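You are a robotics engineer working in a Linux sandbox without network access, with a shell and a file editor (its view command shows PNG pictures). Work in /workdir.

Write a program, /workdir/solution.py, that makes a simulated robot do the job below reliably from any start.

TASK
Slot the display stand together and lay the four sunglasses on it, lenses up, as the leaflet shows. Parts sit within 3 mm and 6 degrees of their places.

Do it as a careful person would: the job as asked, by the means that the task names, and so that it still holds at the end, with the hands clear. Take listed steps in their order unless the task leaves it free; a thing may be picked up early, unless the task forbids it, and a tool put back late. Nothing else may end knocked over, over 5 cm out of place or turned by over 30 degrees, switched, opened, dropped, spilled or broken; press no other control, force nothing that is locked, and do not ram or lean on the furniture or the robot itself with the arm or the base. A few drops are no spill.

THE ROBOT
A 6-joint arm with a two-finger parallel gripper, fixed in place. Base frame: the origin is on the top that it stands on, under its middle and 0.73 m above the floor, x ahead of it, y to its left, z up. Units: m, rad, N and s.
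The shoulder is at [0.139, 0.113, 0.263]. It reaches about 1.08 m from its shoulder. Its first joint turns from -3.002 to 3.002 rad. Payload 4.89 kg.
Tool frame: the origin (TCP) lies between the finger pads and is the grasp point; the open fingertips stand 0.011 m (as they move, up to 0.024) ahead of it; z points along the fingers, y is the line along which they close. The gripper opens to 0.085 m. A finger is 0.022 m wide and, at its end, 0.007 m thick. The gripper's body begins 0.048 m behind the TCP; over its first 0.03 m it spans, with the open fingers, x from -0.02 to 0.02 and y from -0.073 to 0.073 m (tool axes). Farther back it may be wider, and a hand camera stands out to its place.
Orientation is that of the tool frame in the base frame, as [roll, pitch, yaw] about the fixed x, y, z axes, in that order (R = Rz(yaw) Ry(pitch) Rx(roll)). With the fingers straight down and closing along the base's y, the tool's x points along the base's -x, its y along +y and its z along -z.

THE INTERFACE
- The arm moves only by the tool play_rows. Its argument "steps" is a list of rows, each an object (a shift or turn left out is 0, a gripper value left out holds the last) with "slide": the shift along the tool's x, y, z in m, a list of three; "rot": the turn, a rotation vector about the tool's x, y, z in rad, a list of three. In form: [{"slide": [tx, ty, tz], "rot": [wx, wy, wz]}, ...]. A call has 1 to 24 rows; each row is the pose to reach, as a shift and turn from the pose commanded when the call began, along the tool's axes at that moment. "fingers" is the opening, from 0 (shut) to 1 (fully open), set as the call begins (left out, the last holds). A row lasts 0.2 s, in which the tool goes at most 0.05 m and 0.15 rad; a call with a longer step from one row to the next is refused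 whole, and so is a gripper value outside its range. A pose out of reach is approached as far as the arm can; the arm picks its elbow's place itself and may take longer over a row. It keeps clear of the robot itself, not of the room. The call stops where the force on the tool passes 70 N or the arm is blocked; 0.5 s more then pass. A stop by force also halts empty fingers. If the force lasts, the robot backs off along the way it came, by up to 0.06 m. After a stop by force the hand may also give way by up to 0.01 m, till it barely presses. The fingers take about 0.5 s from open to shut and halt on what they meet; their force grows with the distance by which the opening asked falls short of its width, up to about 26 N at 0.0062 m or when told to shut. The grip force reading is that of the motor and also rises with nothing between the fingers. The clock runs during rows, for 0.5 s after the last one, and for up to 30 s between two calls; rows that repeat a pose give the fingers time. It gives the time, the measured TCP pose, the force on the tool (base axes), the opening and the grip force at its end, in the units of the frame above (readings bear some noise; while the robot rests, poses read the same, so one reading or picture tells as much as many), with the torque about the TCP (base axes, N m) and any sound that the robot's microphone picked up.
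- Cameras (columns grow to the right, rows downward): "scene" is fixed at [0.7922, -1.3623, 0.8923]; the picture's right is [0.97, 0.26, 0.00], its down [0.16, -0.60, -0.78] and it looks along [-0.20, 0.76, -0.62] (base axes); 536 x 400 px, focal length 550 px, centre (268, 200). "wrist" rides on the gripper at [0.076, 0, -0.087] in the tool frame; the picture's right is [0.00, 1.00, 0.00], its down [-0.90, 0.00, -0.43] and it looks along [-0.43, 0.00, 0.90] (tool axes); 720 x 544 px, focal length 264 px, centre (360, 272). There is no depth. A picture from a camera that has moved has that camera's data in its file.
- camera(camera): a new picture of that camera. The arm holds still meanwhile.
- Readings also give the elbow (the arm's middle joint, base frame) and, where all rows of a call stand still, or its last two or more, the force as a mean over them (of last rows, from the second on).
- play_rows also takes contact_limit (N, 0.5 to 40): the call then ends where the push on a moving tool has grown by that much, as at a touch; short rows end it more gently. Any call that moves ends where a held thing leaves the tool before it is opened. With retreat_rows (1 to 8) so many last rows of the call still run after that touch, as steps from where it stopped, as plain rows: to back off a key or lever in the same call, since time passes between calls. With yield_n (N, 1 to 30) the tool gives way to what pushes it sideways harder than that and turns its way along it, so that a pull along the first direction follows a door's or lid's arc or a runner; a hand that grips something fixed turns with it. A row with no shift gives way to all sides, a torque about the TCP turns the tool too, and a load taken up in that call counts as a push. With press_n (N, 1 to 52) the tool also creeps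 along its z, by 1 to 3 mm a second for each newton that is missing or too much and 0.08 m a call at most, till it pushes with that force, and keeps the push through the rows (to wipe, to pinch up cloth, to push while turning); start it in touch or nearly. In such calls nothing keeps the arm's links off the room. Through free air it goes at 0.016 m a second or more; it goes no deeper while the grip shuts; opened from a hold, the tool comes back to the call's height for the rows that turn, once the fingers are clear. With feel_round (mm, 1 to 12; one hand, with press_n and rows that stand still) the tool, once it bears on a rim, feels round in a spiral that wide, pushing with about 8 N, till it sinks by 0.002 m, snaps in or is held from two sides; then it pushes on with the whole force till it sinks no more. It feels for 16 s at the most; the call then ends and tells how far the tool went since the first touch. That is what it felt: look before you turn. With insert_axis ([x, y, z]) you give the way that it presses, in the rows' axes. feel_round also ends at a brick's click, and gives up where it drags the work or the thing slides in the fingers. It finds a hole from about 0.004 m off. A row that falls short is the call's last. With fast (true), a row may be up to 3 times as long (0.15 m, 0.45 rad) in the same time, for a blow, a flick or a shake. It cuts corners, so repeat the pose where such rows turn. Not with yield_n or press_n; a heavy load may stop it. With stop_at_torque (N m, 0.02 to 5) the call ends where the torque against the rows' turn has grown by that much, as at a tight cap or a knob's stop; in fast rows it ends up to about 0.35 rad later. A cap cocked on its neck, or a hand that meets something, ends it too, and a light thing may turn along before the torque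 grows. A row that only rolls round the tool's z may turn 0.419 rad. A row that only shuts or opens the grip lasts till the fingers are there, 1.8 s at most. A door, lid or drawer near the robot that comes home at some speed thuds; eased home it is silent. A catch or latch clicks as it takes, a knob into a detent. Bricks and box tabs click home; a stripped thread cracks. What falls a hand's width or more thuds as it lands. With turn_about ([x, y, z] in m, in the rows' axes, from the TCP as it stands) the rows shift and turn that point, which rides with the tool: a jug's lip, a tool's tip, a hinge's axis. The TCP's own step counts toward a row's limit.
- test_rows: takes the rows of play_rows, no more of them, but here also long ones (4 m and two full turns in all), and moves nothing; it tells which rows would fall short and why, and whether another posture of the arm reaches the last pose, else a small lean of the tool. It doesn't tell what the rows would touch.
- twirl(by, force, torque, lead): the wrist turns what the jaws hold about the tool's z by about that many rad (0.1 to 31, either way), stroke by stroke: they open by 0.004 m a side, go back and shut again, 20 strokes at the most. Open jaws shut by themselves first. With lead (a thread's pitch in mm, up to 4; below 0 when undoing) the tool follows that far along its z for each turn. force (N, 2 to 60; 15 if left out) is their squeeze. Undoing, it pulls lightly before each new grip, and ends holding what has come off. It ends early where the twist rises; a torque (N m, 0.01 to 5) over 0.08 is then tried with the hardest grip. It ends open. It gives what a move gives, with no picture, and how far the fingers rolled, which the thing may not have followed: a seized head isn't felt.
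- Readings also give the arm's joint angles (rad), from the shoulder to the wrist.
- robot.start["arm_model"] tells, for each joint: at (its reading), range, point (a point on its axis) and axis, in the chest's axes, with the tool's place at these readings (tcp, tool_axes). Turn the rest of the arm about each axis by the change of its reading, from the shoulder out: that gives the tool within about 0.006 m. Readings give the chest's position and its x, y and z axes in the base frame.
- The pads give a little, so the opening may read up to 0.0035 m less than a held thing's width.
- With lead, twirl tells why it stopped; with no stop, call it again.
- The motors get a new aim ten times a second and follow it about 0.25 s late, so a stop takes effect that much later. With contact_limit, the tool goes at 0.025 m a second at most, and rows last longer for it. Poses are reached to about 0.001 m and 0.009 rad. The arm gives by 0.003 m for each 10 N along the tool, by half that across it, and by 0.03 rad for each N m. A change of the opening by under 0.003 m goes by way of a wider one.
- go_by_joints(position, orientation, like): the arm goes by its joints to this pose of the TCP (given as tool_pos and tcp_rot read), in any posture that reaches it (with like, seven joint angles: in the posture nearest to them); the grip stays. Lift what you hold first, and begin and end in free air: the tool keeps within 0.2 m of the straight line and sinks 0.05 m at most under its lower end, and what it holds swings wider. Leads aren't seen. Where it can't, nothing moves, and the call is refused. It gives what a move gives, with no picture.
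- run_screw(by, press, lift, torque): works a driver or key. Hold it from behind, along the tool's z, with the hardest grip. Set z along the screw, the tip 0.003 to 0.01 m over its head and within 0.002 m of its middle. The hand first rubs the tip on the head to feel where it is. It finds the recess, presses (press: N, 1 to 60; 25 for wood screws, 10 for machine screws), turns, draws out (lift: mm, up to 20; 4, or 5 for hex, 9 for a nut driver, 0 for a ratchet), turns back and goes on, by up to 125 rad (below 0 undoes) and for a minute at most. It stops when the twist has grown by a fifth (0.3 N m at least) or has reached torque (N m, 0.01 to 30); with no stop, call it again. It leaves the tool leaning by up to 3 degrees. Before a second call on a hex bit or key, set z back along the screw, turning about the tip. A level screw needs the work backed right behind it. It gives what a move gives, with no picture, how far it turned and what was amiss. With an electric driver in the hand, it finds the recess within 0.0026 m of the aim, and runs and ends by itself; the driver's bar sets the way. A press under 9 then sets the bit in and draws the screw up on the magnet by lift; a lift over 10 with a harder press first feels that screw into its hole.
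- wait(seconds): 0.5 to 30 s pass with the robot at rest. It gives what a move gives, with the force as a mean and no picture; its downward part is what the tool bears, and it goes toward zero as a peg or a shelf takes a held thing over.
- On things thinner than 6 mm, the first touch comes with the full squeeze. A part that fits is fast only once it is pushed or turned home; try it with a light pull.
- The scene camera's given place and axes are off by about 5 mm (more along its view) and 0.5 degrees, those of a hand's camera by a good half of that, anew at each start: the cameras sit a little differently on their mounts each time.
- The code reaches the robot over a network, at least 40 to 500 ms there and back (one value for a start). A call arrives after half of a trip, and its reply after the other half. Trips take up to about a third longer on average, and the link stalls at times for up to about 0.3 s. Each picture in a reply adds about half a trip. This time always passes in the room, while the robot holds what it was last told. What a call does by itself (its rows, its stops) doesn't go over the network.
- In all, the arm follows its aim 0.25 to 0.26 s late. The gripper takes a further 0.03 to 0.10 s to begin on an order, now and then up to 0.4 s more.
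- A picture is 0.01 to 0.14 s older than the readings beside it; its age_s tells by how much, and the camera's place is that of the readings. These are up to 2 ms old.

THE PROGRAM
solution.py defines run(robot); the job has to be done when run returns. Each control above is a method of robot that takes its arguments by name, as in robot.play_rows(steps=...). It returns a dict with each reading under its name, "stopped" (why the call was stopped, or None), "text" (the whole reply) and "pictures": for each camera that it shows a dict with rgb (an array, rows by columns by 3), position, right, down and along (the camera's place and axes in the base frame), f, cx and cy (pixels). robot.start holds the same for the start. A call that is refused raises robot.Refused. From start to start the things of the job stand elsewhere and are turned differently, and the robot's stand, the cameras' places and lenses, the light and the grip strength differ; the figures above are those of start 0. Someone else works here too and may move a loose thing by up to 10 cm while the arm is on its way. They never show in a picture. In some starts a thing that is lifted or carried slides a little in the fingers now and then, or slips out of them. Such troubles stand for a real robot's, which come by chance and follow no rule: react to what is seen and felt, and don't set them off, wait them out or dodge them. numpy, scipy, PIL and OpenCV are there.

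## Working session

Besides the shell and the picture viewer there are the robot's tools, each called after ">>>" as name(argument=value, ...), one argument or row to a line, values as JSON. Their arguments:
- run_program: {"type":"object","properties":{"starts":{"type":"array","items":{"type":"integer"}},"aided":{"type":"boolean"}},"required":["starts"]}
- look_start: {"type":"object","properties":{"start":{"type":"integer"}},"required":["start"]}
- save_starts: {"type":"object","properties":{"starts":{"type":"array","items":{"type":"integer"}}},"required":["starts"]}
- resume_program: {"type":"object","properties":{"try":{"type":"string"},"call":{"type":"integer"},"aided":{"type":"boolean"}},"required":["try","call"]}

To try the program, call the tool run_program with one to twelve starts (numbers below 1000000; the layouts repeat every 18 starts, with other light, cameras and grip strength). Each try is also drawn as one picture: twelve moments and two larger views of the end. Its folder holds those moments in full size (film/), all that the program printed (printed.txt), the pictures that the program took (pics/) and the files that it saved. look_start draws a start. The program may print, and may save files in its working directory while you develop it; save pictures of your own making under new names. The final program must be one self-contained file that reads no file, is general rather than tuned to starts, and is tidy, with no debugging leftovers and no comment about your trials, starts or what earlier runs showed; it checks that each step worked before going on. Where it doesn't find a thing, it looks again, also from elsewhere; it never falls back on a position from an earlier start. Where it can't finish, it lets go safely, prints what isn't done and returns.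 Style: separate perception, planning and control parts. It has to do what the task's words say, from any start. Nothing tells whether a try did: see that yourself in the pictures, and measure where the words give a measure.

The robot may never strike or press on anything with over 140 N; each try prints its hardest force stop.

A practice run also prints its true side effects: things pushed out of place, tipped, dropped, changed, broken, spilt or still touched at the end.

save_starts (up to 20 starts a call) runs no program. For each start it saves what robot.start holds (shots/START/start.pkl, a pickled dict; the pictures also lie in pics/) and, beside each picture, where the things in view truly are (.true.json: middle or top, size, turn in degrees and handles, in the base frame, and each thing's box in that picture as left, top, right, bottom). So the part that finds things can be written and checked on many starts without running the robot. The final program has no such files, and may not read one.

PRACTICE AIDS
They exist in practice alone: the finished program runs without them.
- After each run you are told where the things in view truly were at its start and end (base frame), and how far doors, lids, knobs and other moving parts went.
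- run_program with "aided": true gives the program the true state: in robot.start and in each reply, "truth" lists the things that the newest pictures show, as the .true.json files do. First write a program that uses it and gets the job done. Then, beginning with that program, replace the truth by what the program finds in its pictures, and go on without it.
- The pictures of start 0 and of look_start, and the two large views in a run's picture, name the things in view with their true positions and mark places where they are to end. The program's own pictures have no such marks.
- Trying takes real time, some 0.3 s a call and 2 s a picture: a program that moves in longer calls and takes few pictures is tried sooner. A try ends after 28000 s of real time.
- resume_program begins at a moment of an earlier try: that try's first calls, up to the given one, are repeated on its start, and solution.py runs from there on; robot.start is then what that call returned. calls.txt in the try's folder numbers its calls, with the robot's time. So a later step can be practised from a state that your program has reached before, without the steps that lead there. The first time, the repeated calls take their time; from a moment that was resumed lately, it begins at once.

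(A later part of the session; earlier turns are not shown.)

```bash
cd /workdir; cat tmp/src/b_perception.py
```

```text
# ======================================================================================================================
# Perception
# ======================================================================================================================

NOMINAL_MOUNT = np.array([[0, -0.9028, -0.43, 76.4], [1, 0, 0, 0], [0, -0.43, 0.9028, -87.8], [0, 0, 0, 1]])
GAMMA, DIRECTIONS = 2.2, 12
ANY_WAY = 5, 5, 5, 0.2, 0.2, 0.2

# Ranges of log(red / green), log(blue / green) and log brightness, all relative to the grey table.
COLOURS = {
    'walnut': ((0.15, 0.38), (-0.33, -0.04), (-1.1, 0.0)),
    'birch': ((-0.06, 0.2), (-0.45, -0.12), (-0.4, 1.2)),
    'teal': ((-1.1, -0.22), (-0.1, 0.12), (-1.3, 0.5)),
    'black': ((-0.25, 0.3), (-0.2, 0.3), (-3.0, -0.7)),
    'grey': ((-0.07, 0.07), (-0.09, 0.09), (-0.9, 0.7)),
    'paper': ((-0.1, 0.12), (-0.14, 0.1), (-0.8, 1.5)),
    'white': ((-0.06, 0.06), (-0.06, 0.06), (0.25, 1.5)),
    'green': ((-1.2, -0.3), (-0.7, -0.2), (-0.6, 0.6)),
    'purple': ((0.1, 0.6), (0.3, 1.1), (-0.6, 0.7)),
    'yellow': ((-0.02, 0.36), (-2.0, -0.52), (-0.5, 1.2)),
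}


def finger_reach(opening):
    """How far the fingertips stand ahead of the tool's origin."""
    return np.sqrt(57.5 ** 2 - (opening / 2 - 5.7) ** 2) - 33.0


@functools.cache
def hand_solid(opening):
    tip, half = finger_reach(opening), opening / 2
    blocks = [box(40, 2 * max(67, half + 32), (tip - 102, tip - 66)), box(76, 90, (tip - 300, tip - 102)),
              box((38, 100), 50, (-130, -70))]
    for side in (-1, 1):
        for width, inner, outer, low, high in ((22, 0, 7.5, 0, 13), (22, 0, 12.5, 13, 28), (24, 0, 13.5, 28, 37),
                                               (32, 0, 24, 37, 44), (34, 0, 32, 44, 54), (38, 0, 38, 54, 66)):
            blocks.append(box(width, (side * (half + inner), side * (half + outer)), (tip - high, tip - low)))
    return Solid(blocks)


@functools.cache
def hand_points(opening):
    hand = hand_solid(opening)
    return np.vstack([*map(corners, hand.blocks), hand.edge_points(10.0)[::3, 0]])


class Camera:
    """What is learnt about the wrist camera on the job: how it sits on its mount, and its colour cast."""

    def __init__(self):
        self.correction = np.eye(4)
        self.cast = np.zeros(2)


class View:
    """One wrist picture, with the maps that shapes are matched against."""

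    def __init__(self, picture, opening, camera):
        self.camera = camera
        self.focal = picture['f']
        self.centre = np.array([picture['cx'], picture['cy']]) - 0.5
        self.reported = np.eye(4)
        axes = np.array([picture[name] for name in ('right', 'down', 'along')]).T
        self.reported[:3, :3] = Rotation.from_matrix(axes).as_matrix()
        self.reported[:3, 3] = 1000 * np.array(picture['position'])
        self.tool = self.reported @ inv(NOMINAL_MOUNT)
        self.hand = hand_solid(opening)
        self.image = np.asarray(picture['rgb'], np.float32)
        self.light = (self.image / 255) ** GAMMA
        logs = np.log(cv2.GaussianBlur(self.image, (0, 0), 0.8) + 16)
        self.chroma = logs[..., ::2] - logs[..., 1:2]
        self.brightness = logs.max(2) - np.median(logs[:len(logs) // 2].max(2))
        self._trace_edges(logs)
        self._maps = {}

    def _trace_edges(self, logs):
        slope_x, slope_y = (cv2.Sobel(logs, cv2.CV_32F, *order) / 8 for order in ((1, 0), (0, 1)))
        noise = np.median(np.hypot(slope_x, slope_y).max(2))
        threshold = 1000 * max(0.02, 3.5 * noise)
        edges = cv2.Canny((1000 * slope_x).astype(np.int16), (1000 * slope_y).astype(np.int16), 0.6 * threshold,
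                          threshold, L2gradient=True)
        doubled = np.angle(((slope_x + 1j * slope_y) ** 2).sum(2))
        elsewhere = [(edges == 0) | (abs(wrapped(doubled - 2 * np.pi * k / DIRECTIONS)) > 0.6) for k in range(DIRECTIONS)]
        self.edge_distance = np.array([cv2.distanceTransform(mask.astype(np.uint8), cv2.DIST_L2, 5).clip(0, 99)
                                       for mask in elsewhere], np.float16)

    @property
    def pose(self):
        return self.reported @ self.camera.correction

    def pixels(self, seen):
        """The pixels of points given in the camera's frame."""
        return seen[..., :2] / np.maximum(seen[..., 2:], 1.0) * self.focal + self.centre

    def project(self, points):
        return self.pixels(carry(inv(self.pose), points))

    def covered_by(self, bodies):
        """The pixels that (solid, pose) pairs cover, with a narrow border."""
        covered = np.zeros(self.image.shape[:2], np.uint8)
        for solid, pose in bodies:
            for block in solid.blocks:
                seen = carry(inv(self.pose) @ pose, corners(block))
                if seen[:, 2].min() > 5:
                    cv2.fillConvexPoly(covered, cv2.convexHull(self.pixels(seen).astype(np.int32)), 1)
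        return cv2.dilate(covered, np.ones((3, 3), np.uint8)) > 0

    def free_area(self):
        """Where the picture shows neither its own border nor the hand."""
        if 'free' not in self._maps:
            self._maps['free'] = np.pad(~self.covered_by([(self.hand, self.tool)])[5:-5, 5:-5], 5)
        return self._maps['free']

    def without(self, bodies):
        """The same view, with what some bodies cover left out."""
        view = copy.copy(self)
        view._maps = {**self._maps, 'free': self.free_area() & ~self.covered_by(bodies)}
        return view

    def index(self, pixels):
        rows, columns = self.image.shape[:2]
        whole = (pixels + 0.5).astype(np.int32)
        return whole[..., 1].clip(0, rows - 1), whole[..., 0].clip(0, columns - 1)

    def visible(self, points, bodies):
        """Which points show in the picture, given the (solid, pose) pairs that may hide them."""
        shown = self.free_area()[self.index(self.project(points))]
        for solid, pose in bodies:
            local = inv(pose)
            shown[shown] = solid.thickness_between(carry(local, self.pose[:3, 3]), carry(local, points[shown])) < 0.3
        return shown

    def colour_match(self, colour, slack=0):
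        """For each pixel, how well one within so many pixels of it fits a named colour, from 0 to 1."""
        if (colour, slack) not in self._maps:
            if slack:
                match = cv2.dilate(self.colour_match(colour), np.ones((2 * slack + 1,) * 2, np.uint8))
            else:
                features = np.dstack([self.chroma - self.camera.cast, self.brightness])
                low, high = np.array(COLOURS[colour]).T
                excess = np.maximum(low - features, features - high).clip(0) / (0.05, 0.05, 0.15)
                match = np.exp(-0.5 * (excess ** 2).sum(2)).astype(np.float32)
            self._maps[colour, slack] = match
        return self._maps[colour, slack]

    def nearest_edges(self, pixels, normals, reach):
        """Searches along the normals; gives the offset of the best colour step and its strength.

        Steps are located in linear light, where blur spreads them evenly to both sides.
        """
        offsets = np.arange(-reach - 1, reach + 1.01, 0.25)
        profile = 0
        for aside in (-1, 0, 1):
            line = (pixels + aside * normals[:, ::-1] * (1, -1))[:, None] + normals[:, None] * offsets[:, None]
            profile = profile + cv2.remap(self.light, line.astype(np.float32), None, cv2.INTER_CUBIC).clip(0) / 3
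        slope, strength = (np.linalg.norm(p[:, 4:] - p[:, :-4], axis=2) for p in (profile, 255 * profile ** (1 / GAMMA)))
        before, at, after, offsets = slope[:, :-2], slope[:, 1:-1], slope[:, 2:], offsets[3:-3]
        peaks = np.where((at >= before) & (at > after), strength[:, 1:-1], 0)
        best = np.arange(len(pixels)), (np.sqrt(peaks) * np.exp(-0.5 * (offsets / reach) ** 2)).argmax(1)
        fraction = 0.5 * (before - after)[best] / np.minimum((before - 2 * at + after)[best], -1e-9)
        return offsets[best[1]] + 0.25 * fraction.clip(-1, 1), peaks[best]


def learn_colour_cast(view, area):
    """The commonest tint within an area of the grey table is the camera's cast."""
    (x0, y0), (x1, y1) = area
    points = np.array(list(itertools.product(np.arange(x0, x1, 5), np.arange(y0, y1, 5), [0])))
    tints = view.chroma[view.index(view.project(points[view.visible(points, [])]))]
    crowd = (np.linalg.norm(tints[::20, None] - tints, axis=2) < 0.04).sum(1)
    view.camera.cast = tints[np.linalg.norm(tints - tints[::20][crowd.argmax()], axis=1) < 0.06].mean(0)


class EdgeMatches:
    """The visible edge points of a posed shape, each paired with an edge in one picture."""

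    def __init__(self, view, shape, pose, others, reach):
        self.view = view
        bodies = shape.bodies_at(pose) + list(others)
        points, tangents = shape.edges[:, 0], shape.edges[:, 1]
        shown = view.visible(carry(pose, points), bodies)
        pixels = view.project(carry(pose, points))
        along = view.project(carry(pose, points + 0.1 * tangents)) - pixels
        length = np.linalg.norm(along, axis=1)
        shown &= length > 0.015
        direction = abs(tangents[shown]).argmax(1)
        shares = np.bincount(direction)[direction] ** -0.5
        self.visible, self.all_shares = shown.sum(), shares.sum()
        points, pixels = points[shown], pixels[shown]
        normals = along[shown, ::-1] * (1, -1) / length[shown, None]
        offsets, strength = view.nearest_edges(pixels, normals, reach) if shown.any() else np.zeros((2, 0))
        found = strength > 5
        self.points, self.normals, self.shares = points[found], normals[found], shares[found]
        self.targets = (pixels + normals * offsets[:, None])[found]
        self.crispness = (strength[found] / 25).clip(0, 1)
        self.weights = self.crispness * (length[shown][found] * 10).clip(0, 1)

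    def residuals(self, pose):
        """Pixel errors, and their derivatives by a twist of the body and by one of the camera."""
        relative = inv(self.view.pose) @ pose
        seen = carry(relative, self.points)
        errors = ((self.view.pixels(seen) - self.targets) * self.normals).sum(1)
        depth = seen[:, 2:]
        pull = np.c_[self.normals, -(self.normals * seen[:, :2]).sum(1, keepdims=True) / depth]
        pull *= self.view.focal / depth
        local = pull @ relative[:3, :3]
        return errors, np.c_[local, np.cross(self.points, local)], -np.c_[pull, np.cross(seen, pull)]


class Fit:
    """A measured pose, with the shares of its edges that are found, that are crisp, and of patches that match."""

    def __init__(self, pose, support, crispness, tint, visible):
        self.pose, self.support, self.tint, self.visible = pose, support, tint, visible
        self.outline = (support + crispness) / 2
        self.score = self.outline * tint if visible >= 25 else 0.0

    def good(self, least_outline):
        return self.outline > least_outline and self.score > 0.3


def tint_share(shape, pose, views, others):
    """The share of the visible patches that have the right colour, for the colour that does worst."""
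    placed, shares = shape.at(pose), []
    for colour, rows in placed.patches.items():
        matches = []
        for view in views:
            sight = view.pose[:3, 3] - rows[:, 0]
            points = rows[(sight * rows[:, 1]).sum(1) > 0.25 * np.linalg.norm(sight, axis=1), 0]
            points = points[view.visible(points, placed.bodies + list(others))]
            matches += list(view.colour_match(colour)[view.index(view.project(points))])
        shares.append((sum(matches) + 0.5) / (len(matches) + 1))
    return min(shares)


def refine(shape, guess, views, freedom, others=(), reaches=(3, 2, 1.5), calibrate=False):
    """Fits a shape to the edges in the views.

    The freedom tells how far the pose may be expected to lie from the guess along and about each of its axes.
    With calibrate, the way the camera sits on its mount is fitted too.
    """
    pose, camera = guess, views[0].camera
    mount_freedom = np.repeat((5.0, 0.01), 3) if calibrate else np.zeros(6)
    prior = 1 / np.maximum(np.r_[freedom, mount_freedom], 1e-7) ** 2
    for reach in reaches:
        matches = [EdgeMatches(view, shape, pose, others, reach) for view in views]
        weights = np.concatenate([match.weights for match in matches])
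        for _ in range(5):
            errors, by_body, by_camera = map(np.concatenate, zip(*(match.residuals(pose) for match in matches)))
            jacobian = np.c_[by_body, by_camera]
            weighted = jacobian.T * weights / (1 + (errors / (0.3 * reach)) ** 2)
            offset = np.r_[twist_of(inv(guess) @ pose), twist_of(camera.correction) * calibrate]
            step = -np.linalg.solve(weighted @ jacobian + np.diag(prior), weighted @ errors + prior * offset)
            pose = pose @ motion(step[:6])
            camera.correction = camera.correction @ motion(step[6:] * calibrate)
    shares = np.concatenate([match.shares for match in matches]) * (abs(errors) < 1)
    shares /= max(sum(match.all_shares for match in matches), 1)
    return Fit(pose, shares.sum(), shares @ np.concatenate([match.crispness for match in matches]),
               tint_share(shape, pose, views, others), sum(match.visible for match in matches))


def refine_lengthwise(shape, guess, views, freedom, others):
    """Fits a shape of which little shows where it lies along x, as when a plate is seen edge-on."""
    fits = [refine(shape, guess @ frame(x), views, freedom, others, (4, 2, 1.5)) for x in np.arange(-18, 19, 1.5)]
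    return max(fits, key=lambda fit: fit.score - 0.04 * np.log1p(distance(fit.pose, guess) / 1.5))


def thinned(rows, count):
    return rows[np.random.default_rng(0).permutation(len(rows))[:count]].astype(np.float32)


def seen_from(view, poses, rows):
    """Rows of a point and some directions, in the camera's frame, for each of many poses."""
    relative = (inv(view.pose) @ poses).astype(np.float32)
    turned = [rows[:, k] @ relative[:, :3, :3].transpose(0, 2, 1) for k in range(rows.shape[1])]
    turned[0] += relative[:, None, :3, 3]
    return turned


def facing(points, normals):
    return (points * normals).sum(2) < 0


def colour_scores(shape, poses, views, tolerance):
    """For each pose, about what share of the patches fall on their colour."""
    scores, up = np.ones(len(poses)), poses[:, 2, :3].mean(0)
    for colour, rows in shape.patches.items():
        upward = rows[:, 1] @ up
        rows = np.vstack([thinned(rows[upward > 0.5], 14), thinned(rows[abs(upward) <= 0.5], 14)])
        total, count = 0.0, 2.0
        for view in views:
            points, normals = seen_from(view, poses, rows)
            index = view.index(view.pixels(points))
            shown = view.free_area()[index] & facing(points, normals)
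            slack = int(0.5 * tolerance * view.focal / max(np.median(points[:, 0, 2]), 80) + 0.5)
            total, count = total + (view.colour_match(colour, slack)[index] * shown).sum(1), count + shown.sum(1)
        scores = np.minimum(scores, total / count)
    return scores


def edge_scores(shape, poses, views, tolerance):
    """For each pose, about what share of the edges fall near an edge that runs their way."""
    direction = abs(shape.edges[:, 1]).argmax(1)
    rows = np.vstack([thinned(shape.edges[direction == k], 40) for k in range(3)])
    total, count = 0.0, 20.0
    for view in views:
        points, tangents, *normals = seen_from(view, poses, rows)
        index = view.index(view.pixels(points))
        shown = view.free_area()[index] & (facing(points, normals[0]) | facing(points, normals[1]))
        along = tangents[..., :2] * points[..., 2:] - points[..., :2] * tangents[..., 2:]
        direction = np.rint(np.arctan2(-along[..., 0], along[..., 1]) * DIRECTIONS / np.pi).astype(int) % DIRECTIONS
        slack = 0.7 + 0.5 * tolerance * view.focal / np.maximum(points[..., 2], 40)
        near = np.exp(-0.5 * (view.edge_distance[(direction, *index)] / slack) ** 2)
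        total, count = total + (near * shown).sum(1), count + shown.sum(1)
    return total / count


def scored(function, shape, poses, views, tolerance):
    chunks = np.array_split(poses, len(poses) // 4000 + 1)
    return np.concatenate([function(shape, chunk, views, tolerance) for chunk in chunks])


def unit_twist(shape, least_lever):
    """The shifts and turns that each move a shape by about a millimetre."""
    levers = [np.linalg.norm(np.delete(shape.edges[:, 0], axis, 1), axis=1).max() for axis in range(3)]
    return 1 / np.r_[1, 1, 1, np.maximum(levers, least_lever) * 0.7]


def best_poses(shape, guess, views, extent, tolerance, count):
    """The best distinct poses on a grid about the guess, whose cells move the shape by about the tolerance."""
    cell = tolerance * unit_twist(shape, 40)
    axes = [np.linspace(-size, size, 2 * int(np.ceil(size / step)) + 1) for size, step in zip(extent, cell)]
    twists = np.stack(np.meshgrid(*axes), -1).reshape(-1, 6)
    scores = scored(colour_scores, shape, guess @ motion(twists), views, tolerance)
    keep = np.argsort(-scores)[:max((scores > 0.5).sum(), 2000)]
    twists = twists[keep]
    scores = np.sqrt(scores[keep]) * scored(edge_scores, shape, guess @ motion(twists), views, tolerance)
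    found = []
    while len(found) < count and scores.max() > 0:
        best = twists[scores.argmax()]
        found.append(guess @ motion(best))
        scores[(abs(twists - best) < 2.5 * cell).all(1)] = 0
    return found, cell * (np.array(extent) > 0)


def search(shape, guess, views, extent, others=(), count=2, freedom=None):
    """Fits of a shape within an extent along and about the axes of a guess, the best first."""
    extent = np.array(extent, float)
    tolerance = np.clip(extent[:3].max() / 6, 1.2, 7)
    poses, cell = best_poses(shape, guess, views, extent, tolerance, count)
    if tolerance > 2:
        poses = [closer for pose in poses for closer in best_poses(shape, pose, views, 1.2 * cell, tolerance / 3.5, 2)[0]]
    fits = [refine(shape, pose, views, extent if freedom is None else freedom, others) for pose in poses]
    return sorted(fits, key=lambda fit: -fit.score)


def poses_on_colour(shape, views, region, rng, count=40000):
    """Random poses that put some patch of a shape at a spot in a region that has its colour in all the views."""
    colour, patches = next(iter(shape.patches.items()))
    spots = rng.uniform(*region, (15 * count, 3))
    matches, sightings = 0.0, 0.5
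    for view in views:
        index = view.index(view.project(spots))
        shown = view.free_area()[index]
        matches, sightings = matches + view.colour_match(colour, 1)[index] * shown, sightings + shown
    odds = (matches / sightings) ** 6 + 1e-12
    poses = motion(np.c_[np.zeros((count, 3)), Rotation.from_quat(rng.normal(size=(count, 4))).as_rotvec()])
    anchors = (poses[:, :3, :3] @ rng.choice(patches[:, 0], count)[..., None])[..., 0]
    poses[:, :3, 3] = rng.choice(spots, count, p=odds / odds.sum()) - anchors
    return poses


def search_any_way_up(shape, views, region, alike, others):
    """Fits of a shape that lies anyhow in a region, the best first. Alike are known bodies of the same colour.

    The best of many random poses are varied again and again, each time by less.
    """
    rng, masked = np.random.default_rng(0), [view.without(alike) for view in views]
    poses, outline = poses_on_colour(shape, masked, region, rng), thinned(shape.edges[:, 0], 60)
    for tolerance in 14 * 0.7 ** np.arange(8):
        lowest = (poses[:, 2, :3] @ outline.T).min(1) + poses[:, 2, 3]
        scores = scored(colour_scores, shape, poses, masked, tolerance) * (lowest > -tolerance - 3)
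        keep = np.argsort(-scores)[:4000]
        scores = scores[keep] * np.sqrt(scored(edge_scores, shape, poses[keep], masked, tolerance))
        best = poses[keep[np.argsort(-scores)[:200]]]
        twists = 0.4 * tolerance * unit_twist(shape, 12) * rng.normal(size=(40 * len(best), 6))
        poses = np.vstack([best, np.repeat(best, 40, 0) @ motion(twists)])
    fits = [refine(shape, pose, views, ANY_WAY, others) for pose in best[::25]]
    return sorted(fits, key=lambda fit: -fit.score)
```

```bash
cd /workdir; cat tmp/src/c_bench.py
```

```text
WORK_AREA = frame(400, -370), (260, 470)
WORK_SPACE = box((100, 720), (-880, 450), (0, 130))
HOLDER_LEVEL = Solid([box(4000, 4000, (0, 19))]), np.eye(4)
CERTAIN, PLAUSIBLE = 0.55, 0.35


class Setback(Exception):
    """A step did not go as planned."""


class Item:
    """A thing at a pose. A part is astray when it has fallen or been laid down, and may then lie any way up."""

    def __init__(self, kind, pose, astray=False):
        self.kind, self.pose, self.astray, self.seen = kind, pose, astray, True

    @property
    def middle(self):
        return carry(self.pose, self.kind.middle)

    @property
    def lengthwise(self):
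        """A level frame at its middle, with x along its length."""
        x, y, _ = self.pose[:3, self.kind.size.argmax()]
        return frame(*self.middle, yaw=np.arctan2(y, x))

    @property
    def bodies(self):
        return self.kind.shape.bodies_at(self.pose)

    @property
    def points(self):
        return carry(self.pose, self.kind.points)


class Bench:
    """Where everything is, as last seen."""

    def __init__(self):
        self.base = None
        self.fitted = {}
        self.loose = []
        self.holders = []
        self.leaflet = None
        self.layby = None

    def items(self):
        return [item for item in (self.base, *self.fitted.values(), *self.loose, *self.holders, self.leaflet) if item]

    def points(self, but=None):
        return np.vstack([item.points for item in self.items() if item is not but])

    def missing(self, kind):
        """How many parts of a kind are neither fitted nor known to lie somewhere."""
        return sum(seat.kind is kind for seat in SEATS) - sum(item.kind is kind for item in self.items())

    def bodies(self, but=None):
        return [body for item in self.items() if item is not but for body in item.bodies]

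    def remove(self, item):
        self.loose = [other for other in self.loose if other is not item]
        self.fitted = {seat: other for seat, other in self.fitted.items() if other is not item}

    def spot_base(self, view):
        learn_colour_cast(view, ((200, -750), (550, -50)))
        fits = search(BASE.shape, frame(400, -400), [view], (220, 300, 0, 0, 0, np.pi), count=6)
        if not fits or fits[0].score < 0.15:
            raise Setback('the base is not in view')
        self.base = Item(BASE, fits[0].pose)

    def calibrate(self, turned, others):
        """Fits the base and the camera's mount together, from views with the tool turned different ways and others."""
        camera, views = turned[0].camera, turned + others
        camera.correction = np.eye(4)
        seen = [search(BASE.shape, self.base.pose, [view], (25, 25, 0, 0, 0, 0.03), count=3) for view in turned]
        if not all(seen):
            raise Setback('the base is not in view')
        equations = np.vstack([np.c_[np.eye(2), -view.tool[:2, :2]] for view in turned])
        middle_and_shift = np.linalg.lstsq(equations, np.concatenate([fits[0].pose[:2, 3] for fits in seen]), None)[0]
        results = []
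        for turn in (0, np.pi):
            camera.correction = inv(NOMINAL_MOUNT) @ frame(*middle_and_shift[2:]) @ NOMINAL_MOUNT
            fit = refine(BASE.shape, frame(*middle_and_shift[:2], yaw=heading(self.base.pose) + turn), views,
                         (10, 10, 0, 0, 0, 0.05), reaches=(10, 7, 4, 2.5, 1.5, 1.5), calibrate=True)
            results.append((fit, camera.correction))
        fit, camera.correction = max(results, key=lambda result: result[0].support)
        self.base.pose = fit.pose
        if any(refine(BASE.shape, fit.pose, [view], np.zeros(6), reaches=(1.5,)).support < 0.85 for view in turned):
            raise Setback('the views of the base disagree')

    def is_new(self, kind, pose):
        """Whether a part at a pose would be another than those of its kind that are known."""
        return not any((abs((inv(item.pose) @ pose)[:3, 3]) < 0.8 * kind.size + 10).all()
                       for item in self.items() if item.kind is kind)

    def upright_fits(self, kind, views, turn):
        """Fits of parts that wait the right way up anywhere in the work area, turned from lengthwise by up to so much."""
        middle, extent = WORK_AREA
        return search(kind.shape, raised(middle, kind.rest_height), views, (*extent, 0, 0, 0, turn),
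                      [HOLDER_LEVEL] * kind.in_holder, 2 * self.missing(kind) + 4)

    def spot_loose(self, kind, views):
        """Finds the parts of a kind as they are laid out: lengthwise, or turned any way if they stand in no holder."""
        for turn, least in [(0.45, CERTAIN)] if kind.in_holder else [(0.45, 0.65), (np.pi, CERTAIN)]:
            for fit in self.upright_fits(kind, views, turn) if self.missing(kind) else []:
                if self.missing(kind) and fit.good(least) and self.is_new(kind, fit.pose):
                    self.loose.append(Item(kind, fit.pose))

    def confirm_loose(self, views):
        """Forgets the loose parts that are not plainly where they were waiting."""
        former, self.loose = [item for item in self.loose if not item.astray], []
        for item in former:
            kind = item.kind
            fit = refine(kind.shape, item.pose, views, (1, 1, 0, 0, 0, 0.01), [HOLDER_LEVEL] * kind.in_holder)
            if fit.good(0.75):
                self.loose.append(Item(kind, fit.pose))

    def spot_missing(self, kind, views):
        """Looks for one more part of a kind, which may lie anywhere and any way up; tells whether it was found."""
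        colour = next(iter(kind.shape.patches))
        alike = [body for item in self.items() if colour in item.kind.shape.patches for body in item.bodies]
        fallen = search_any_way_up(kind.shape, views, WORK_SPACE, alike, self.bodies())[0]
        upright = [fit for fit in self.upright_fits(kind, views, 0.45 if kind.in_holder else np.pi)
                   if self.is_new(kind, fit.pose)]
        fit = max([fallen, *upright], key=lambda fit: fit.score - 0.05 * (fit is fallen))
        if fit.good(CERTAIN):
            self.loose.append(Item(kind, fit.pose, astray=fit is fallen))
        return fit.good(CERTAIN)

    def spot_leaflet(self, views):
        fits = search(LEAFLET.shape, frame(160, -460), views, (140, 160, 0, 0, 0, 0.45), self.bodies(), 4)
        if fits and fits[0].good(CERTAIN):
            self.leaflet = Item(LEAFLET, fits[0].pose)

    def infer_holders(self):
        """Each holder lies where it accounts for the most parts."""
        for kind, places in HOLDERS.items():
            parts = [item for item in self.loose if item.kind in places]

            def votes(pose):
                return sum(np.linalg.norm((inv(pose) @ part.pose)[:2, 3] - places[part.kind], axis=1).min() < 4
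                           for part in parts)

            poses = [frame(*part.pose[:2, 3], yaw=heading(part.pose) + turn) @ frame(-x, -y)
                     for part in parts for x, y in places[part.kind] for turn in (0, np.pi)]
            self.holders += [Item(kind, max(poses, key=votes))] if poses else []

    def spot_layby(self, view):
        """Finds the table's front edge, and the bare stretch along it that is nearest to the stand.

        The lay-by's frame has its origin on the edge, and x pointing out over the floor.
        """
        fits = search(TABLE_RIM, frame(*view.tool[:2, 3]), [view], (200, 0, 0, 0, 0, 0.2), self.bodies(), 4)
        edges = [fit.pose for fit in fits if fit.good(CERTAIN)]
        area = np.array(list(itertools.product(range(-230, -10, 5), range(-150, 151, 5), [0])))
        for edge, along in itertools.product(sorted(edges, key=lambda edge: -edge[0, 3]), range(-200, 300, 10)):
            points = carry(edge @ frame(y=along), area)
            shown = view.visible(points, [])
            bare = view.colour_match('grey')[view.index(view.project(points[shown]))]
            if shown.mean() > 0.7 and bare.mean() > 0.97:
                self.layby = edge @ frame(y=along + 20)
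                return
        raise Setback('there is no room to lay a part down')

    def examine(self, item, views):
        """Measures a part that is astray; tells whether it is there. Its ends or sides may have been mixed up."""
        kind, others = item.kind, self.bodies(but=item)
        middle = frame(*kind.points.min(0) + kind.size / 2)
        turns = [np.eye(4), *HALF_TURNS.values()]
        turns += [turn @ frame(yaw=np.pi / 2) for turn in turns if kind is POST]
        found = search(kind.shape.at(inv(item.lengthwise) @ item.pose), item.lengthwise, views,
                       (12, 12, 8, 0, 0, 0.08), others, 2, ANY_WAY)
        guesses = [item.pose] + [fit.pose @ inv(item.lengthwise) @ item.pose for fit in found[:1]]
        fits = [refine(kind.shape, guess @ middle @ turn @ inv(middle), views, ANY_WAY, others, (5, 3, 2, 1.5))
                for guess in guesses for turn in turns]
        fit = max(fits, key=lambda fit: fit.score)
        fit = max([fit, *resting_fits(kind, fit.pose, views, others)], key=lambda f: f.score - 0.04 * (f is fit))
        if fit.good(CERTAIN):
            item.pose = fit.pose
        return fit.good(CERTAIN)

    def locate(self, item, views):
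        """Measures a loose part near its last place; tells whether it is there."""
        kind, turn = item.kind, 0.2
        if kind is POST:
            self.align_with_rack(item)
            turn = 0.0
        others = [body for other in self.items() if other.kind is not kind for body in other.bodies]
        others += [HOLDER_LEVEL] * kind.in_holder
        freedom = 5, 5, 0.3, 0.02, 0.002, 0.01 + turn / 5
        fits = search(kind.shape, item.pose, views, (20, 24, 0, 0, 0, turn), others, 6, freedom)
        fits.append(refine_lengthwise(kind.shape, item.pose, views, freedom, others))
        fit = max(fits, key=lambda fit: fit.score)
        if fit.good(CERTAIN):
            item.pose = fit.pose
        return fit.good(CERTAIN)

    def still_there(self, item, view):
        fit = refine(item.kind.shape, item.pose, [view], (3, 3, 1, 0.02, 0.02, 0.03), self.bodies(but=item), (5, 3, 1.5))
        return fit.good(CERTAIN) and distance(fit.pose, item.pose) < 3

    def align_with_rack(self, post):
        """A post is too slim to show its heading well, but stands square to the sign in the same rack."""
        for sign in self.loose:
            if sign.kind is SIGN:
                post.pose = post.pose @ frame(yaw=wrapped(2 * (heading(sign.pose) - heading(post.pose))) / 2)

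    def find_stand(self, views):
        """Looks for the stand within a hand's length of its last place."""
        shape = self.stand_shape()
        fits = [refine(shape, self.base.pose, views, (3, 3, 0, 0, 0, 0.02))]
        if fits[0].support < 0.75:
            fits += search(shape, self.base.pose, views, (130, 130, 0, 0, 0, 0.6), count=4)
        fit = max(fits, key=lambda fit: fit.support)
        if fit.support < CERTAIN:
            raise Setback('the stand is not in view')
        self.shift_stand(fit.pose)

    def stand_shape(self, but=None):
        return Shape.join([item.kind.shape.at(inv(self.base.pose) @ item.pose)
                           for item in (self.base, *self.fitted.values()) if item is not but])

    def follow_stand(self, views, others=(), but=None):
        """Measures the stand, which may have slid on the table."""
        others = [body for item in (*self.loose, but) if item for body in item.bodies] + list(others)
        fit = refine(self.stand_shape(but), self.base.pose, views, (3, 3, 0, 0, 0, 0.02), others, (5, 3, 2, 1.5))
        if fit.support < CERTAIN:
            raise Setback('the stand is not where it was')
        self.shift_stand(fit.pose)

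    def shift_stand(self, pose):
        shift = pose @ inv(self.base.pose)
        for item in (self.base, *self.fitted.values()):
            item.pose = shift @ item.pose

    def follow_supports(self, seat, views, others=()):
        """Measures the parts that a seat lies on, which have some play in their slots."""
        for item in [self.fitted[support] for support in seat.supports] or [self.base]:
            freedom = {BASE: (0.5, 0.5, 0, 0, 0, 0.002), CHEEK: (0.7, 0.5, 0, 0.01, 0, 0.002),
                       POST: (0.7, 0.7, 0, 0.01, 0.01, 0.02)}[item.kind]
            fit = refine(item.kind.shape, item.pose, views, freedom, self.bodies(but=item) + list(others))
            if fit.score > PLAUSIBLE:
                item.pose = fit.pose

    def target(self, seat):
        """The pose in which a part fits the stand as it now is."""
        if not seat.supports:
            return self.base.pose @ seat.place
        x, _, z = seat.place[:3, 3]
        first, second = (carry(self.fitted[support].pose @ inv(support.place), np.array([x, support.place[1, 3], z]))
                         for support in seat.supports)
        return frame(*(first + second)[:2] / 2, z, yaw=np.arctan2(*(second - first)[1::-1]))

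    def upright_target(self, seat):
        """The target, shifted to where its supports do not lean. Cheeks lean only sideways, posts either way."""
        target = self.target(seat)
        along, across = (inv(target) @ self.base.pose @ seat.place)[:2, 3]
        return target @ frame(along, across * (seat.kind is SIGN))

    def measure_held(self, kind, hold, view, height_known=False):
        """The pose of a held part in the tool's frame. A larger change has to fit clearly better to be believed.

        Parts that are held above their middle may slide in the fingers, the others may also tip.
        """
        shape, others = kind.shape.at(hold), self.bodies()
        fit = refine_lengthwise(shape, view.tool, [view], (1, 0.3, 0.3, 0.005, 0.002, 0.005), others)
        depth, tip = 0 if height_known else 8, 0 if kind.in_holder else 0.2
        slid = search(shape, along_fingers(view.tool, depth / 2), [view], (8, 0, depth, 0, tip, 0), others, 3,
                      (3, 0.3, 0.3 + depth / 3, 0.005, 0.002 + tip / 4, 0.005))
        if slid and slid[0].outline > fit.outline + (0.12 if kind.in_holder else 0.05):
            fit = slid[0]
        return inv(view.tool) @ fit.pose @ hold

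    def measure_placed(self, seat, views):
        """Measures a part that has been let go at or above its seat; tells whether it sits in it."""
        item, home = self.fitted[seat], self.target(seat)
        kind, others, freedom = item.kind, self.bodies(but=item), (3, 3, 5, 0.03, 0.05, 0.03)
        play = (3, 3, 0, 0.03, 0.01, 0.05) if kind in GLASSES else (1.5, 1.5, 0, 0.01, 0.01 * (kind is POST), 0.02)
        seated = max((refine(kind.shape, guess, views, play, others, (4, 2, 1.5))
                      for guess in (home, level_with(home, item.pose))), key=lambda fit: fit.score)
        fits = [refine(kind.shape, guess, views, freedom, others) for guess in (home, item.pose)]
        fits += search(kind.shape, raised(home, 6), views, (10, 6, 8, 0, 0.08, 0), others, 2, freedom)
        lifted = [fit for fit in fits if fit.score > seated.score + 0.05 and fit.pose[2, 3] > home[2, 3] - 1.5
                  and ((carry(fit.pose, kind.points) - carry(home, kind.points))[:, 2].max() > 2.5
                       or distance(fit.pose, seated.pose) > 4)]
        fit = max([seated, *lifted], key=lambda fit: fit.score)
        item.seen = fit.score > PLAUSIBLE
        if item.seen:
            item.pose = fit.pose
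        error = twist_of(inv(self.base.pose @ seat.place) @ fit.pose)
        return item.seen and fit is seated and np.linalg.norm(error[:3]) < 2.2 and np.linalg.norm(error[3:]) < 0.07


def level_with(home, pose):
    """A pose at the height of home and upright, with the place and heading of another."""
    return frame(*pose[:2, 3], home[2, 3], yaw=heading(pose))


def squared(kind, pose, axis):
    """A part's pose, tipped about its middle till one of its axes is vertical."""
    up, middle = pose[2, :3], frame(*kind.middle)
    turn = np.cross(np.eye(3)[axis] * np.sign(up[axis]), up)
    return pose @ middle @ motion(np.r_[0, 0, 0, turn / np.sinc(np.arccos(min(abs(up[axis]), 1)) / np.pi)]) @ inv(middle)


def resting_fits(kind, pose, views, others):
    """Yields fits of a part that is nearly level, taking it to rest squarely on the table or on a thing near it."""
    up = abs(pose[2, :3])
    pose = squared(kind, pose, up.argmax())
    points, level = carry(pose, kind.points), frame(*pose[:3, 3])
    tops = [carry(place, solid.blocks[:, 1])[:, 2] for solid, place in others
            if solid.gap_to(carry(inv(place), points)) < 5]
    for drop in np.unique(np.concatenate([[0], *tops]).round()) - points[:, 2].min():
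        if up.max() > 0.98 and abs(drop) < 5:
            fit = refine(kind.shape.at(inv(level) @ pose), raised(level, drop), views, (3, 3, 0, 0, 0, 0.05), others)
            fit.pose = fit.pose @ inv(level) @ pose
            yield fit
```

```bash
cd /workdir; cat tmp/src/d_planning.py
```

```text
# ======================================================================================================================
# Planning
# ======================================================================================================================

DOWN = frame(pitch=np.pi)
FIRST_AXIS, SHOULDER_HEIGHT, UPPER_ARM, FOREARM, ELBOW_ROOM = (60, 0), 263, 425, 392, 150
WRIST_OFFSET, WRIST_SET, WRIST_LENGTH, WRIST_REACH = 133, 100, 242, 800
BOARD_OVERHANG, PUSH_GAP = 18.0, 3.0
LEVEL, TILT_COST = 1.7, 0.7
LEAD = {CHEEK: 0.04, RAIL: 0.03, SIGN: 0.022}


def looking_down(x, y, z, yaw=0.0):
    return frame(x, y, z, yaw=yaw) @ DOWN


def along_fingers(tool, length):
    return tool @ frame(z=length)


def wrist_place(tool):
    """Where the wrist is, seen from above and counted from the first joint. This and the next also take many poses."""
    return tool[..., :2, 3] - WRIST_LENGTH * tool[..., :2, 2] - FIRST_AXIS


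def bearing(tool):
    x, y = np.moveaxis(wrist_place(tool), -1, 0)
    return np.arctan2(y, x) - np.arcsin(WRIST_OFFSET / np.maximum(np.hypot(x, y), WRIST_OFFSET))


def sideways(tool, axis):
    """How far one of the tool's axes points to the left of the plane in which the arm bends."""
    return tool[..., 1, axis] * np.cos(bearing(tool)) - tool[..., 0, axis] * np.sin(bearing(tool))


def wrist_angle(tool):
    """How far the last joint is turned from the middle of its range, which is almost a full turn."""
    return np.arctan2(-sideways(tool, 0), sideways(tool, 1))


def forearm_end(tool):
    """About where the forearm carries the wrist."""
    cos, sin = np.cos(bearing(tool)), np.sin(bearing(tool))
    aside = np.stack([WRIST_OFFSET * sin - WRIST_SET * cos, -WRIST_OFFSET * cos - WRIST_SET * sin, 0 * cos], -1)
    return along_fingers(tool, -WRIST_LENGTH)[..., :3, 3] + aside


def clear_of_wall(tool):
    """A pose, shifted away from the robot as far as keeps the elbow from swinging back into the wall."""
    for _ in range(100):
        x, y, z = forearm_end(tool) - (*FIRST_AXIS, SHOULDER_HEIGHT)
        stretch, angle = np.linalg.norm((x, y, z)), bearing(tool)
        bend = np.arccos(min((UPPER_ARM ** 2 + stretch ** 2 - FOREARM ** 2) / (2 * UPPER_ARM * stretch), 1))
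        elbow = UPPER_ARM * np.cos(np.arctan2(z, np.hypot(x, y)) + bend)
        if elbow * np.cos(angle) - WRIST_OFFSET * max(np.sin(angle), 0) > -ELBOW_ROOM:
            break
        tool = nearer_the_robot(tool, -2)
    return tool


def crowding(bench, tool):
    """A cost for bringing the forearm close to the leaflet."""
    if bench.leaflet is None:
        return 0.0
    (solid, place), = bench.leaflet.bodies
    return (70 - solid.gaps(carry(inv(place), forearm_end(tool)))).clip(0) / 10


def tilt_of(tool):
    return np.arccos(np.clip(-tool[..., 2, 2], -1, 1))


def comfortable(tool):
    """Whether a pose keeps the arm from being stretched, and the wrist from its stops and from lying straight."""
    return ((np.linalg.norm(wrist_place(along_fingers(tool, -45)), axis=-1) < WRIST_REACH) & (tilt_of(tool) < LEVEL)
            & (abs(sideways(tool, 2)) < 0.95) & (abs(wrist_angle(tool)) < 2.8))


def arm_angles(tool):
    """The arm's bearing, and the three turns of the wrist that then give the tool its orientation."""
    turned = frame(yaw=-bearing(tool)) @ tool @ DOWN
    return np.r_[bearing(tool), Rotation.from_matrix(turned[:3, :3]).as_euler('YXZ')]


def between(start, end, shares):
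    """Poses on the straight way from start to end. On a longer way the tool turns as suits the wrist's joints."""
    poses = np.tile(np.eye(4), (len(shares), 1, 1))
    turn = twist_of(inv(start) @ end) * (0, 0, 0, 1, 1, 1)
    if np.linalg.norm(turn) < 0.15 and distance(start, end) < 50:
        poses = start @ motion(np.outer(shares, turn))
    else:
        angles = arm_angles(start) + np.outer(shares, arm_angles(end) - arm_angles(start))
        turns = Rotation.from_euler('z', angles[:, :1]) * Rotation.from_euler('YXZ', angles[:, 1:])
        poses[:, :3, :3] = turns.as_matrix() @ DOWN[:3, :3]
    poses[:, :3, 3] = start[:3, 3] + np.outer(shares, (end - start)[:3, 3])
    return list(poses)


def straight(start, end, top=45.0, first=8.0, last=8.0):
    """Poses from start to end, one for each row, in steps that grow from first to top and shrink to last."""
    turns = Rotation.from_matrix(np.array(between(start, end, np.linspace(0, 1, 11)))[:, :3, :3])
    length = max(distance(start, end), 3300 * (turns[1:] * turns[:-1].inv()).magnitude().max(), 1e-3)
    marks = [0.0]
    while marks[-1] < length:
        marks.append(marks[-1] + min(top, first + 0.7 * marks[-1], last + 0.4 * (length - marks[-1])))
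    return between(start, end, np.array(marks[1:]) / marks[-1])


def at_height(pose, height):
    return raised(pose, height - pose[2, 3])


def safe_height(bench, start, end, outline, margin=15):
    """The lowest height at which the tool gets from start to end with an outline of points clear of everything."""
    cell, corner, size = 5, np.array([-300, -1200]), 300

    def cells(points):
        return tuple(((points[:, :2] - corner) / cell).astype(int).clip(0, size - 1).T)

    heights = np.full((size, size), 20, np.float32)
    points = bench.points()
    np.maximum.at(heights, cells(points), points[:, 2])
    heights = cv2.dilate(heights, np.ones((2 * margin // cell + 1,) * 2, np.uint8))
    swept = np.vstack([carry(at_height(pose, 0), outline) for pose in straight(start, end, 10, 10, 10)])
    return (heights[cells(swept)] - swept[:, 2]).max() + margin


def hand_gap(obstacles, tool, opening):
    """How close the hand comes to some points on its way along the fingers to a pose."""
    points = carry(inv(tool), obstacles)
    points = points[(abs(points[:, :2]) < (110, 85)).all(1) & (points[:, 2] < 45)]
    hand = hand_solid(opening)
    return min(hand.gap_to(points + (0, 0, back)) for back in (0, 15, 30, 50)) if len(points) else 20.0


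def clears_table(bench, tools, grasp):
    """Whether the hand, shut on a part or open round it, stays above the table or beyond its front edge."""
    points = hand_points(grasp.opening) + (0, 0, finger_reach(grasp.width) - finger_reach(grasp.opening))
    local = inv(frame(5000) if bench.layby is None else bench.layby) @ tools
    beyond, above = (local[..., axis, :3] @ points.T + local[..., axis, 3:] for axis in (0, 2))
    return ((beyond > 4) | (above > 0.6)).all(-1)


class Grasp:
    """The tool's pose in a part's frame, the width gripped, and the openings to go round it and to let it go.

    With a final grasp the part can go into its seat. The poorer a grasp is, the higher is its cost.
    """

    def __init__(self, tool, width, opening, release, final=True, cost=0.0):
        self.tool, self.width, self.opening, self.release = tool, width, width + opening, width + release
        self.final, self.cost = final, cost


def best_way_round(bench, item):
    """A part's pose, or for a reversible part the opposite one if that gives the hand room or suits the wrist."""
    kind, obstacles = item.kind, bench.points(but=item)

    def merit(pose):
        tool = pose @ kind.grip @ DOWN
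        room = min(hand_gap(obstacles, tool, kind.width + 11), 5) - 3 * crowding(bench, tool)
        return room if kind is BOARD else 0, -abs(wrist_angle(tool))

    return max((item.pose @ turn for turn in kind.turns[:2]), key=merit)


def final_grasps(bench, seat):
    """Ways to hold a part for its seat. Those that lean along it serve where the arm cannot come straight down."""
    kind = seat.kind
    pitches = 0, 0.12, -0.12, 0.24, -0.24, 0.36, -0.36, 0.48, -0.48
    if kind not in GLASSES:
        return [Grasp(raised(kind.grip, rise) @ frame(pitch=pitch) @ DOWN, kind.width, 11, 10, cost=rise / 20)
                for pitch in pitches for rise in (0, 4)[:1 + (kind is BOARD)]]

    def across_lens(side, pitch, lean):
        beyond_rim = 5.5 + kind.width / 2 * np.sin(lean)
        grip = frame(*carry(GLASSES_AT_REST, np.array([33.3 * side, -0.3, 5])), pitch=pitch) @ frame(roll=-lean)
        tool = grip @ frame(z=finger_reach(kind.width) - beyond_rim, yaw=np.pi * (side < 0)) @ DOWN
        grasp = Grasp(tool, kind.width, 10, 4)
        grasp.cost = max(0.7 - hand_gap(stand, target @ tool, grasp.release), 0) + 0.3 * (side < 0)
        return grasp

    target, stand = bench.target(seat), bench.points(but=bench.fitted.get(seat))
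    grasps = [across_lens(*way) for way in itertools.product((1, -1), pitches, np.arange(0, 0.45, 0.06))]
    return [grasp for grasp in grasps if grasp.cost < 3]


def pinch_spots(kind):
    """Frames whose y axis runs across a part where the fingers can hold it, each with the width there."""
    def along_y(width, *spots):
        return [(frame(*spot), width) for spot in spots]

    def along_z(width, *spots):
        return [(frame(*spot, roll=np.pi / 2), width) for spot in spots]

    if kind in GLASSES:
        return [(GLASSES_AT_REST @ place, width) for place, width in along_y(35, (33.3, -0.3, 3), (-33.3, -0.3, 3))]
    return {
        CHEEK: along_z(61.5, (TAB_X - STEP_DEPTH, 0, -22.25)) + along_z(39.5, (TAB_X, 0, -33.25))
        + along_y(6, (-26, 0, 10), (-100, 0, 32), (-117, 0, 0), (-26, 0, -42), (115, 0, -36)),
        RAIL: along_z(28, (64, 0, 0), (34, 0, 0), (0, 0, 0)) + along_y(6, (0, 0, 0), (64, 0, 0)),
        BOARD: along_y(50, (0, 0, 0), (30, 0, 0), (64, 0, 0)) + along_z(6, (66, 0, 0), (0, 14, 0)),
        POST: [(frame(z=z, yaw=yaw), 14) for z in (40, 0, -50) for yaw in (0, np.pi / 2)],
        SIGN: along_y(4, (0, 0, 39), (80, 0, 39), (83, 0, 0), (45, 0, -39)),
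    }[kind]


@functools.cache
def pinches(kind):
    """Ways to hold a part from any side, which serve to move it."""
    grasps = []
    for (rank, (place, width)), side, depth, flip in itertools.product(
            enumerate(pinch_spots(kind)), np.radians(np.arange(0, 360, 15)), (11, 6, 1.8, 0.5), (0, np.pi)):
        tool = place @ frame(pitch=side) @ frame(z=depth - finger_reach(width), yaw=flip)
        if hand_gap(kind.points, tool, width + 7) > 1:
            cost = 0.2 + 0.02 * rank - depth / 60 + 0.2 * abs(np.sin(2 * side))
            grasps.append(Grasp(tool, width, 7, 10, final=False, cost=cost))
    return grasps


class Layovers:
    """How to get from any grasp on a part to a final one, by laying it down at the lay-by and taking it anew.

    It may stand upright there or lie flat. With the gripped end out over the table's edge, the hand can lie level.
    """

    def __init__(self, bench, kind, finals):
        self.bench, self.kind, self.grasps = bench, kind, finals + pinches(kind)
        self.poses, risks = map(np.array, zip(*self._resting_poses()))
        efforts = np.array([np.min([self._efforts(self.poses @ turn @ grasp.tool, grasp) for turn in kind.turns], 0)
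                            for grasp in self.grasps])
        costs, final = np.array([(grasp.cost, grasp.final) for grasp in self.grasps]).T
        self.to_do = np.where(final, 0, np.inf)
        for _ in range(3):
            self.onward = 1 + risks + (efforts + (costs + self.to_do)[:, None]).min(0)
            self.to_do = np.where(final, 0, (efforts + self.onward).min(1))

    def _resting_poses(self):
        """Yields each pose with the risk that the part tips over the edge."""
        sides = [frame(**{axis: turn}) for axis in ('roll', 'pitch') for turn in (np.pi / 2, -np.pi / 2)]
        for number, face in enumerate([np.eye(4), HALF_TURNS['x'], *sides]):
            points = carry(face, self.kind.points)
            if number == 0 or np.ptp(points[:, 2]) < self.kind.size.min() + 1:
                centred = frame(*-points.mean(0)[:2], -points[:, 2].min()) @ face
                for inside, yaw in itertools.product((120, 35, 20, 10), np.radians(np.arange(0, 360, 10))):
                    yield self.bench.layby @ frame(-inside, yaw=yaw) @ centred, 6 / inside

    def _efforts(self, tools, grasp):
        possible = comfortable(tools)
        possible[possible] = clears_table(self.bench, tools[possible], grasp)
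        return np.where(possible, TILT_COST * tilt_of(tools) + abs(wrist_angle(tools)) / 50, np.inf)

    def places_for(self, load):
        """Yields the poses in which to lay the held part down, the best first."""
        tools, obstacles = load.tool_for(self.poses), self.bench.points()
        costs = self._efforts(tools, load.grasp) + self.onward
        for k in np.argsort(costs)[:np.isfinite(costs).sum()]:
            if hand_gap(obstacles, tools[k], load.grasp.release) > 15:
                yield self.poses[k]


def by_cost(bench, poses, grasps, to_do, most_tilt):
    """The pairs of one of a part's poses and a grasp that the arm may manage, the cheapest first."""
    tools = np.array(poses)[:, None] @ np.array([grasp.tool for grasp in grasps])
    costs = TILT_COST * tilt_of(tools) + crowding(bench, tools) + [grasp.cost for grasp in grasps] + to_do
    possible = np.isfinite(costs) & (tilt_of(tools) < most_tilt) & ((tilt_of(tools) < 0.7) | comfortable(tools))
    return [(poses[i], grasps[k]) for i, k in sorted(zip(*np.nonzero(possible)), key=lambda pair: costs[pair])]


def ways_to_take(bench, item, grasps, to_do=0.0):
    """Yields the part's pose and a grasp for which the hand has room, the cheapest first."""
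    kind, obstacles = item.kind, bench.points(but=item)
    poses = [item.pose @ turn for turn in kind.turns] if item.astray else [item.pose]
    in_the_open = bench.layby is not None and distance(item.pose, bench.layby) < 200
    for pose, grasp in by_cost(bench, poses, grasps, to_do, LEVEL if in_the_open else 0.7):
        tool = pose @ grasp.tool
        made_for_it = grasp.final and not item.astray and kind not in GLASSES
        if made_for_it or clears_table(bench, tool, grasp) and hand_gap(obstacles, tool, grasp.opening) > 0.6:
            yield pose, grasp


def part_gap(item, pose, obstacles):
    return min(solid.gap_to(carry(inv(place), obstacles)) for solid, place in item.kind.shape.bodies_at(pose))


def slides(bench, item):
    """Yields the poses to which a part can be slid along or across itself, the nearest first."""
    obstacles = bench.points(but=item)
    angles = heading(item.lengthwise) + np.r_[np.add.outer((0, np.pi), (0, 0.05, -0.05)).ravel(), np.pi / 2, -np.pi / 2]
    yield item.pose
    for way in range(5, 330, 5):
        poses = {angle: frame(way * np.cos(angle), way * np.sin(angle)) @ item.pose for angle in angles}
        angles = [angle for angle, pose in poses.items() if part_gap(item, pose, obstacles) > -1.5]
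        yield from (poses[angle] for angle in angles)


def way_out(bench, item):
    """The shift that gets a gripped part from under whatever overhangs it."""
    obstacles = bench.points(but=item)
    free = (pose for pose in slides(bench, item)
            if all(part_gap(item, raised(pose, height), obstacles) > -1.5 for height in range(4, 30, 4)))
    return next(free, item.pose) @ inv(item.pose)


def shifts_into_the_open(bench, item, layovers):
    """Yields shifts after which a part can be gripped, if it then lies flat; at last one that only gets it flat."""
    kind, obstacles = item.kind, bench.points(but=item)
    flat = squared(kind, item.pose, kind.size.argmin())
    flat = raised(flat, max(item.points[:, 2].min(), 0) - carry(flat, kind.points)[:, 2].min())
    options = by_cost(bench, [flat @ turn for turn in kind.turns], layovers.grasps, layovers.to_do, 0.5)
    options = [(pose @ grasp.tool, grasp) for pose, grasp in options if clears_table(bench, pose @ grasp.tool, grasp)]
    for slid in itertools.islice(slides(bench, item), 1, None):
        shift = slid @ inv(item.pose)
        middle = carry(shift, item.middle)
        if (np.linalg.norm(middle[:2]) > 380 and carry(inv(bench.layby), middle)[0] < -20
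                and part_gap(item, shift @ flat, obstacles) > -1.5
                and any(hand_gap(obstacles, shift @ tool, grasp.opening + 4) > 0.6 for tool, grasp in options[:40])):
            yield shift
    face = item.pose[:3, kind.size.argmin()]
    downhill = face[:2] * np.sign(face[2])
    if np.linalg.norm(downhill) > 0.1:
        yield frame(*20 * downhill / np.linalg.norm(downhill))


def push_for(bench, item, layovers):
    """The pose of the shut fingers behind a part that they cannot get round, and the shift by which they push it."""
    def behind(depth, aside, turn):
        lane = points[abs(points[:, 1] - aside) < 8]
        tip = max(lane[lane[:, 0] < lane[:, 0].min() + 4, 2].max() - depth, 1.2)
        back = lane[lane[:, 2] > tip, 0].min(initial=0) - PUSH_GAP - (11 if turn % 2 == 0 else 7.5)
        return course @ looking_down(back, aside, tip + finger_reach(0), turn * np.pi / 2)

    obstacles, tried = bench.points(but=item), []
    for shift in shifts_into_the_open(bench, item, layovers):
        course = frame(*item.middle[:2], yaw=np.arctan2(shift[1, 3], shift[0, 3]))
        if all(abs(wrapped(heading(course) - angle)) > 0.02 for angle in tried):
            tried.append(heading(course))
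            points = carry(inv(course), item.points)
            for tool in itertools.starmap(behind, itertools.product((10, 6, 4, 2), (0, 3, -3, 6, -6, 9, -9), range(4))):
                way = straight(tool, shift @ tool, 20, 20, 20)
                if abs(wrist_angle(tool)) < 2.4 and all(hand_gap(obstacles, pose, 0) > 0.8 for pose in [tool, *way]):
                    return tool, shift
    raise Setback(f'the {item.kind.name} cannot be gripped where it lies')


def nearer_the_robot(pose, way):
    return frame(*-way * pose[:2, 3] / np.linalg.norm(pose[:2, 3])) @ pose


def within_reach(tool):
    """A pose that looks down, shifted towards the robot or away from it as far as the arm needs."""
    height = tool[2, 3]
    farthest = np.hypot(np.sqrt(WRIST_REACH ** 2 - (height - 20) ** 2) + WRIST_SET, WRIST_OFFSET)
    too_far = max(np.linalg.norm(wrist_place(tool)) - farthest, 0)
    too_near = max((320 if height > 150 else 360) - np.linalg.norm(tool[:2, 3]), 0)
    return nearer_the_robot(tool, too_far - too_near)


def viewpoint(bench, item):
    """A pose from which to look at a loose part. Upright plates are seen from the side that faces the stand."""
    grip = item.pose @ item.kind.grip
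    aside = 55 * np.sign((inv(grip) @ bench.base.pose)[1, 3]) * (item.kind in (CHEEK, RAIL, SIGN))
    return looking_down(*carry(grip, np.array([0, aside, 70])), heading(grip))


def viewpoints_round(item):
    """Two poses from which to look at a part that is astray."""
    level, length = item.lengthwise, item.kind.size.max()
    level = level @ frame(yaw=np.pi * (np.cos(heading(level) - bearing(level @ DOWN)) < 0))
    return [level @ frame(0.25 * length, side * 0.3 * length, 0.75 * length) @ DOWN for side in (1, -1)]


def next_probe(misses, axes, window=0.5):
    """The offset along the free axes at which a part is most likely to go in, given those at which it did not."""
    grid = np.array(list(itertools.product(np.linspace(-6, 6, 41), repeat=2))) * axes
    odds = np.exp(-(grid ** 2).sum(1) / 8)
    for miss in misses:
        odds *= 1 - 0.8 * np.exp(-((grid - miss * axes / window) ** 4).sum(1))
    return window * grid[odds.argmax()]


def foot_of(kind):
    """The point of a part that is aimed at its seat."""
    low = kind.points.min(0)
    return np.array([low[0] if kind is CHEEK else 0, 0, low[2]])


def above_seat(kind, target, gap):
    """A part's pose before it goes into its seat. One end leads, so that it finds one slot after the other."""
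    foot = frame(*foot_of(kind))
    return raised(target, kind.joint_depth + gap) @ foot @ frame(pitch=-LEAD.get(kind, 0.0)) @ inv(foot)


def flat_spot(seat):
    """A shift from a seat at which its part meets a flat face, and the height of its foot when it does."""
    along, across = {CHEEK: (4, 8), RAIL: (12, -10), POST: (0, 8), SIGN: (9, -4.7)}[seat.kind]
    lever = seat.supports[0].place[1, 3] + along + 3 if seat.supports else 0
    return frame(along, across), seat.kind.joint_depth + LEAD.get(seat.kind, 0.0) * lever


def inspection_poses(bench, seat):
    """Poses from which the camera sees a fitted part aslant, so that its height shows."""
    x, y, z = seat.place[:3, 3]
    if seat.kind is CHEEK:
        poses = looking_down(20, 1.9 * y, 140), looking_down(30, 1.9 * y - 30, 170, -np.pi / 2)
    elif seat.kind is POST:
        poses = looking_down(x, y, 215, -np.pi / 2), looking_down(x + 10, 1.3 * y, 225)
    else:
        poses = looking_down(x + 60, -45, z + 75, -np.pi / 2), looking_down(x + 30, 0, z + 95)
    return [bench.base.pose @ pose for pose in poses]
```

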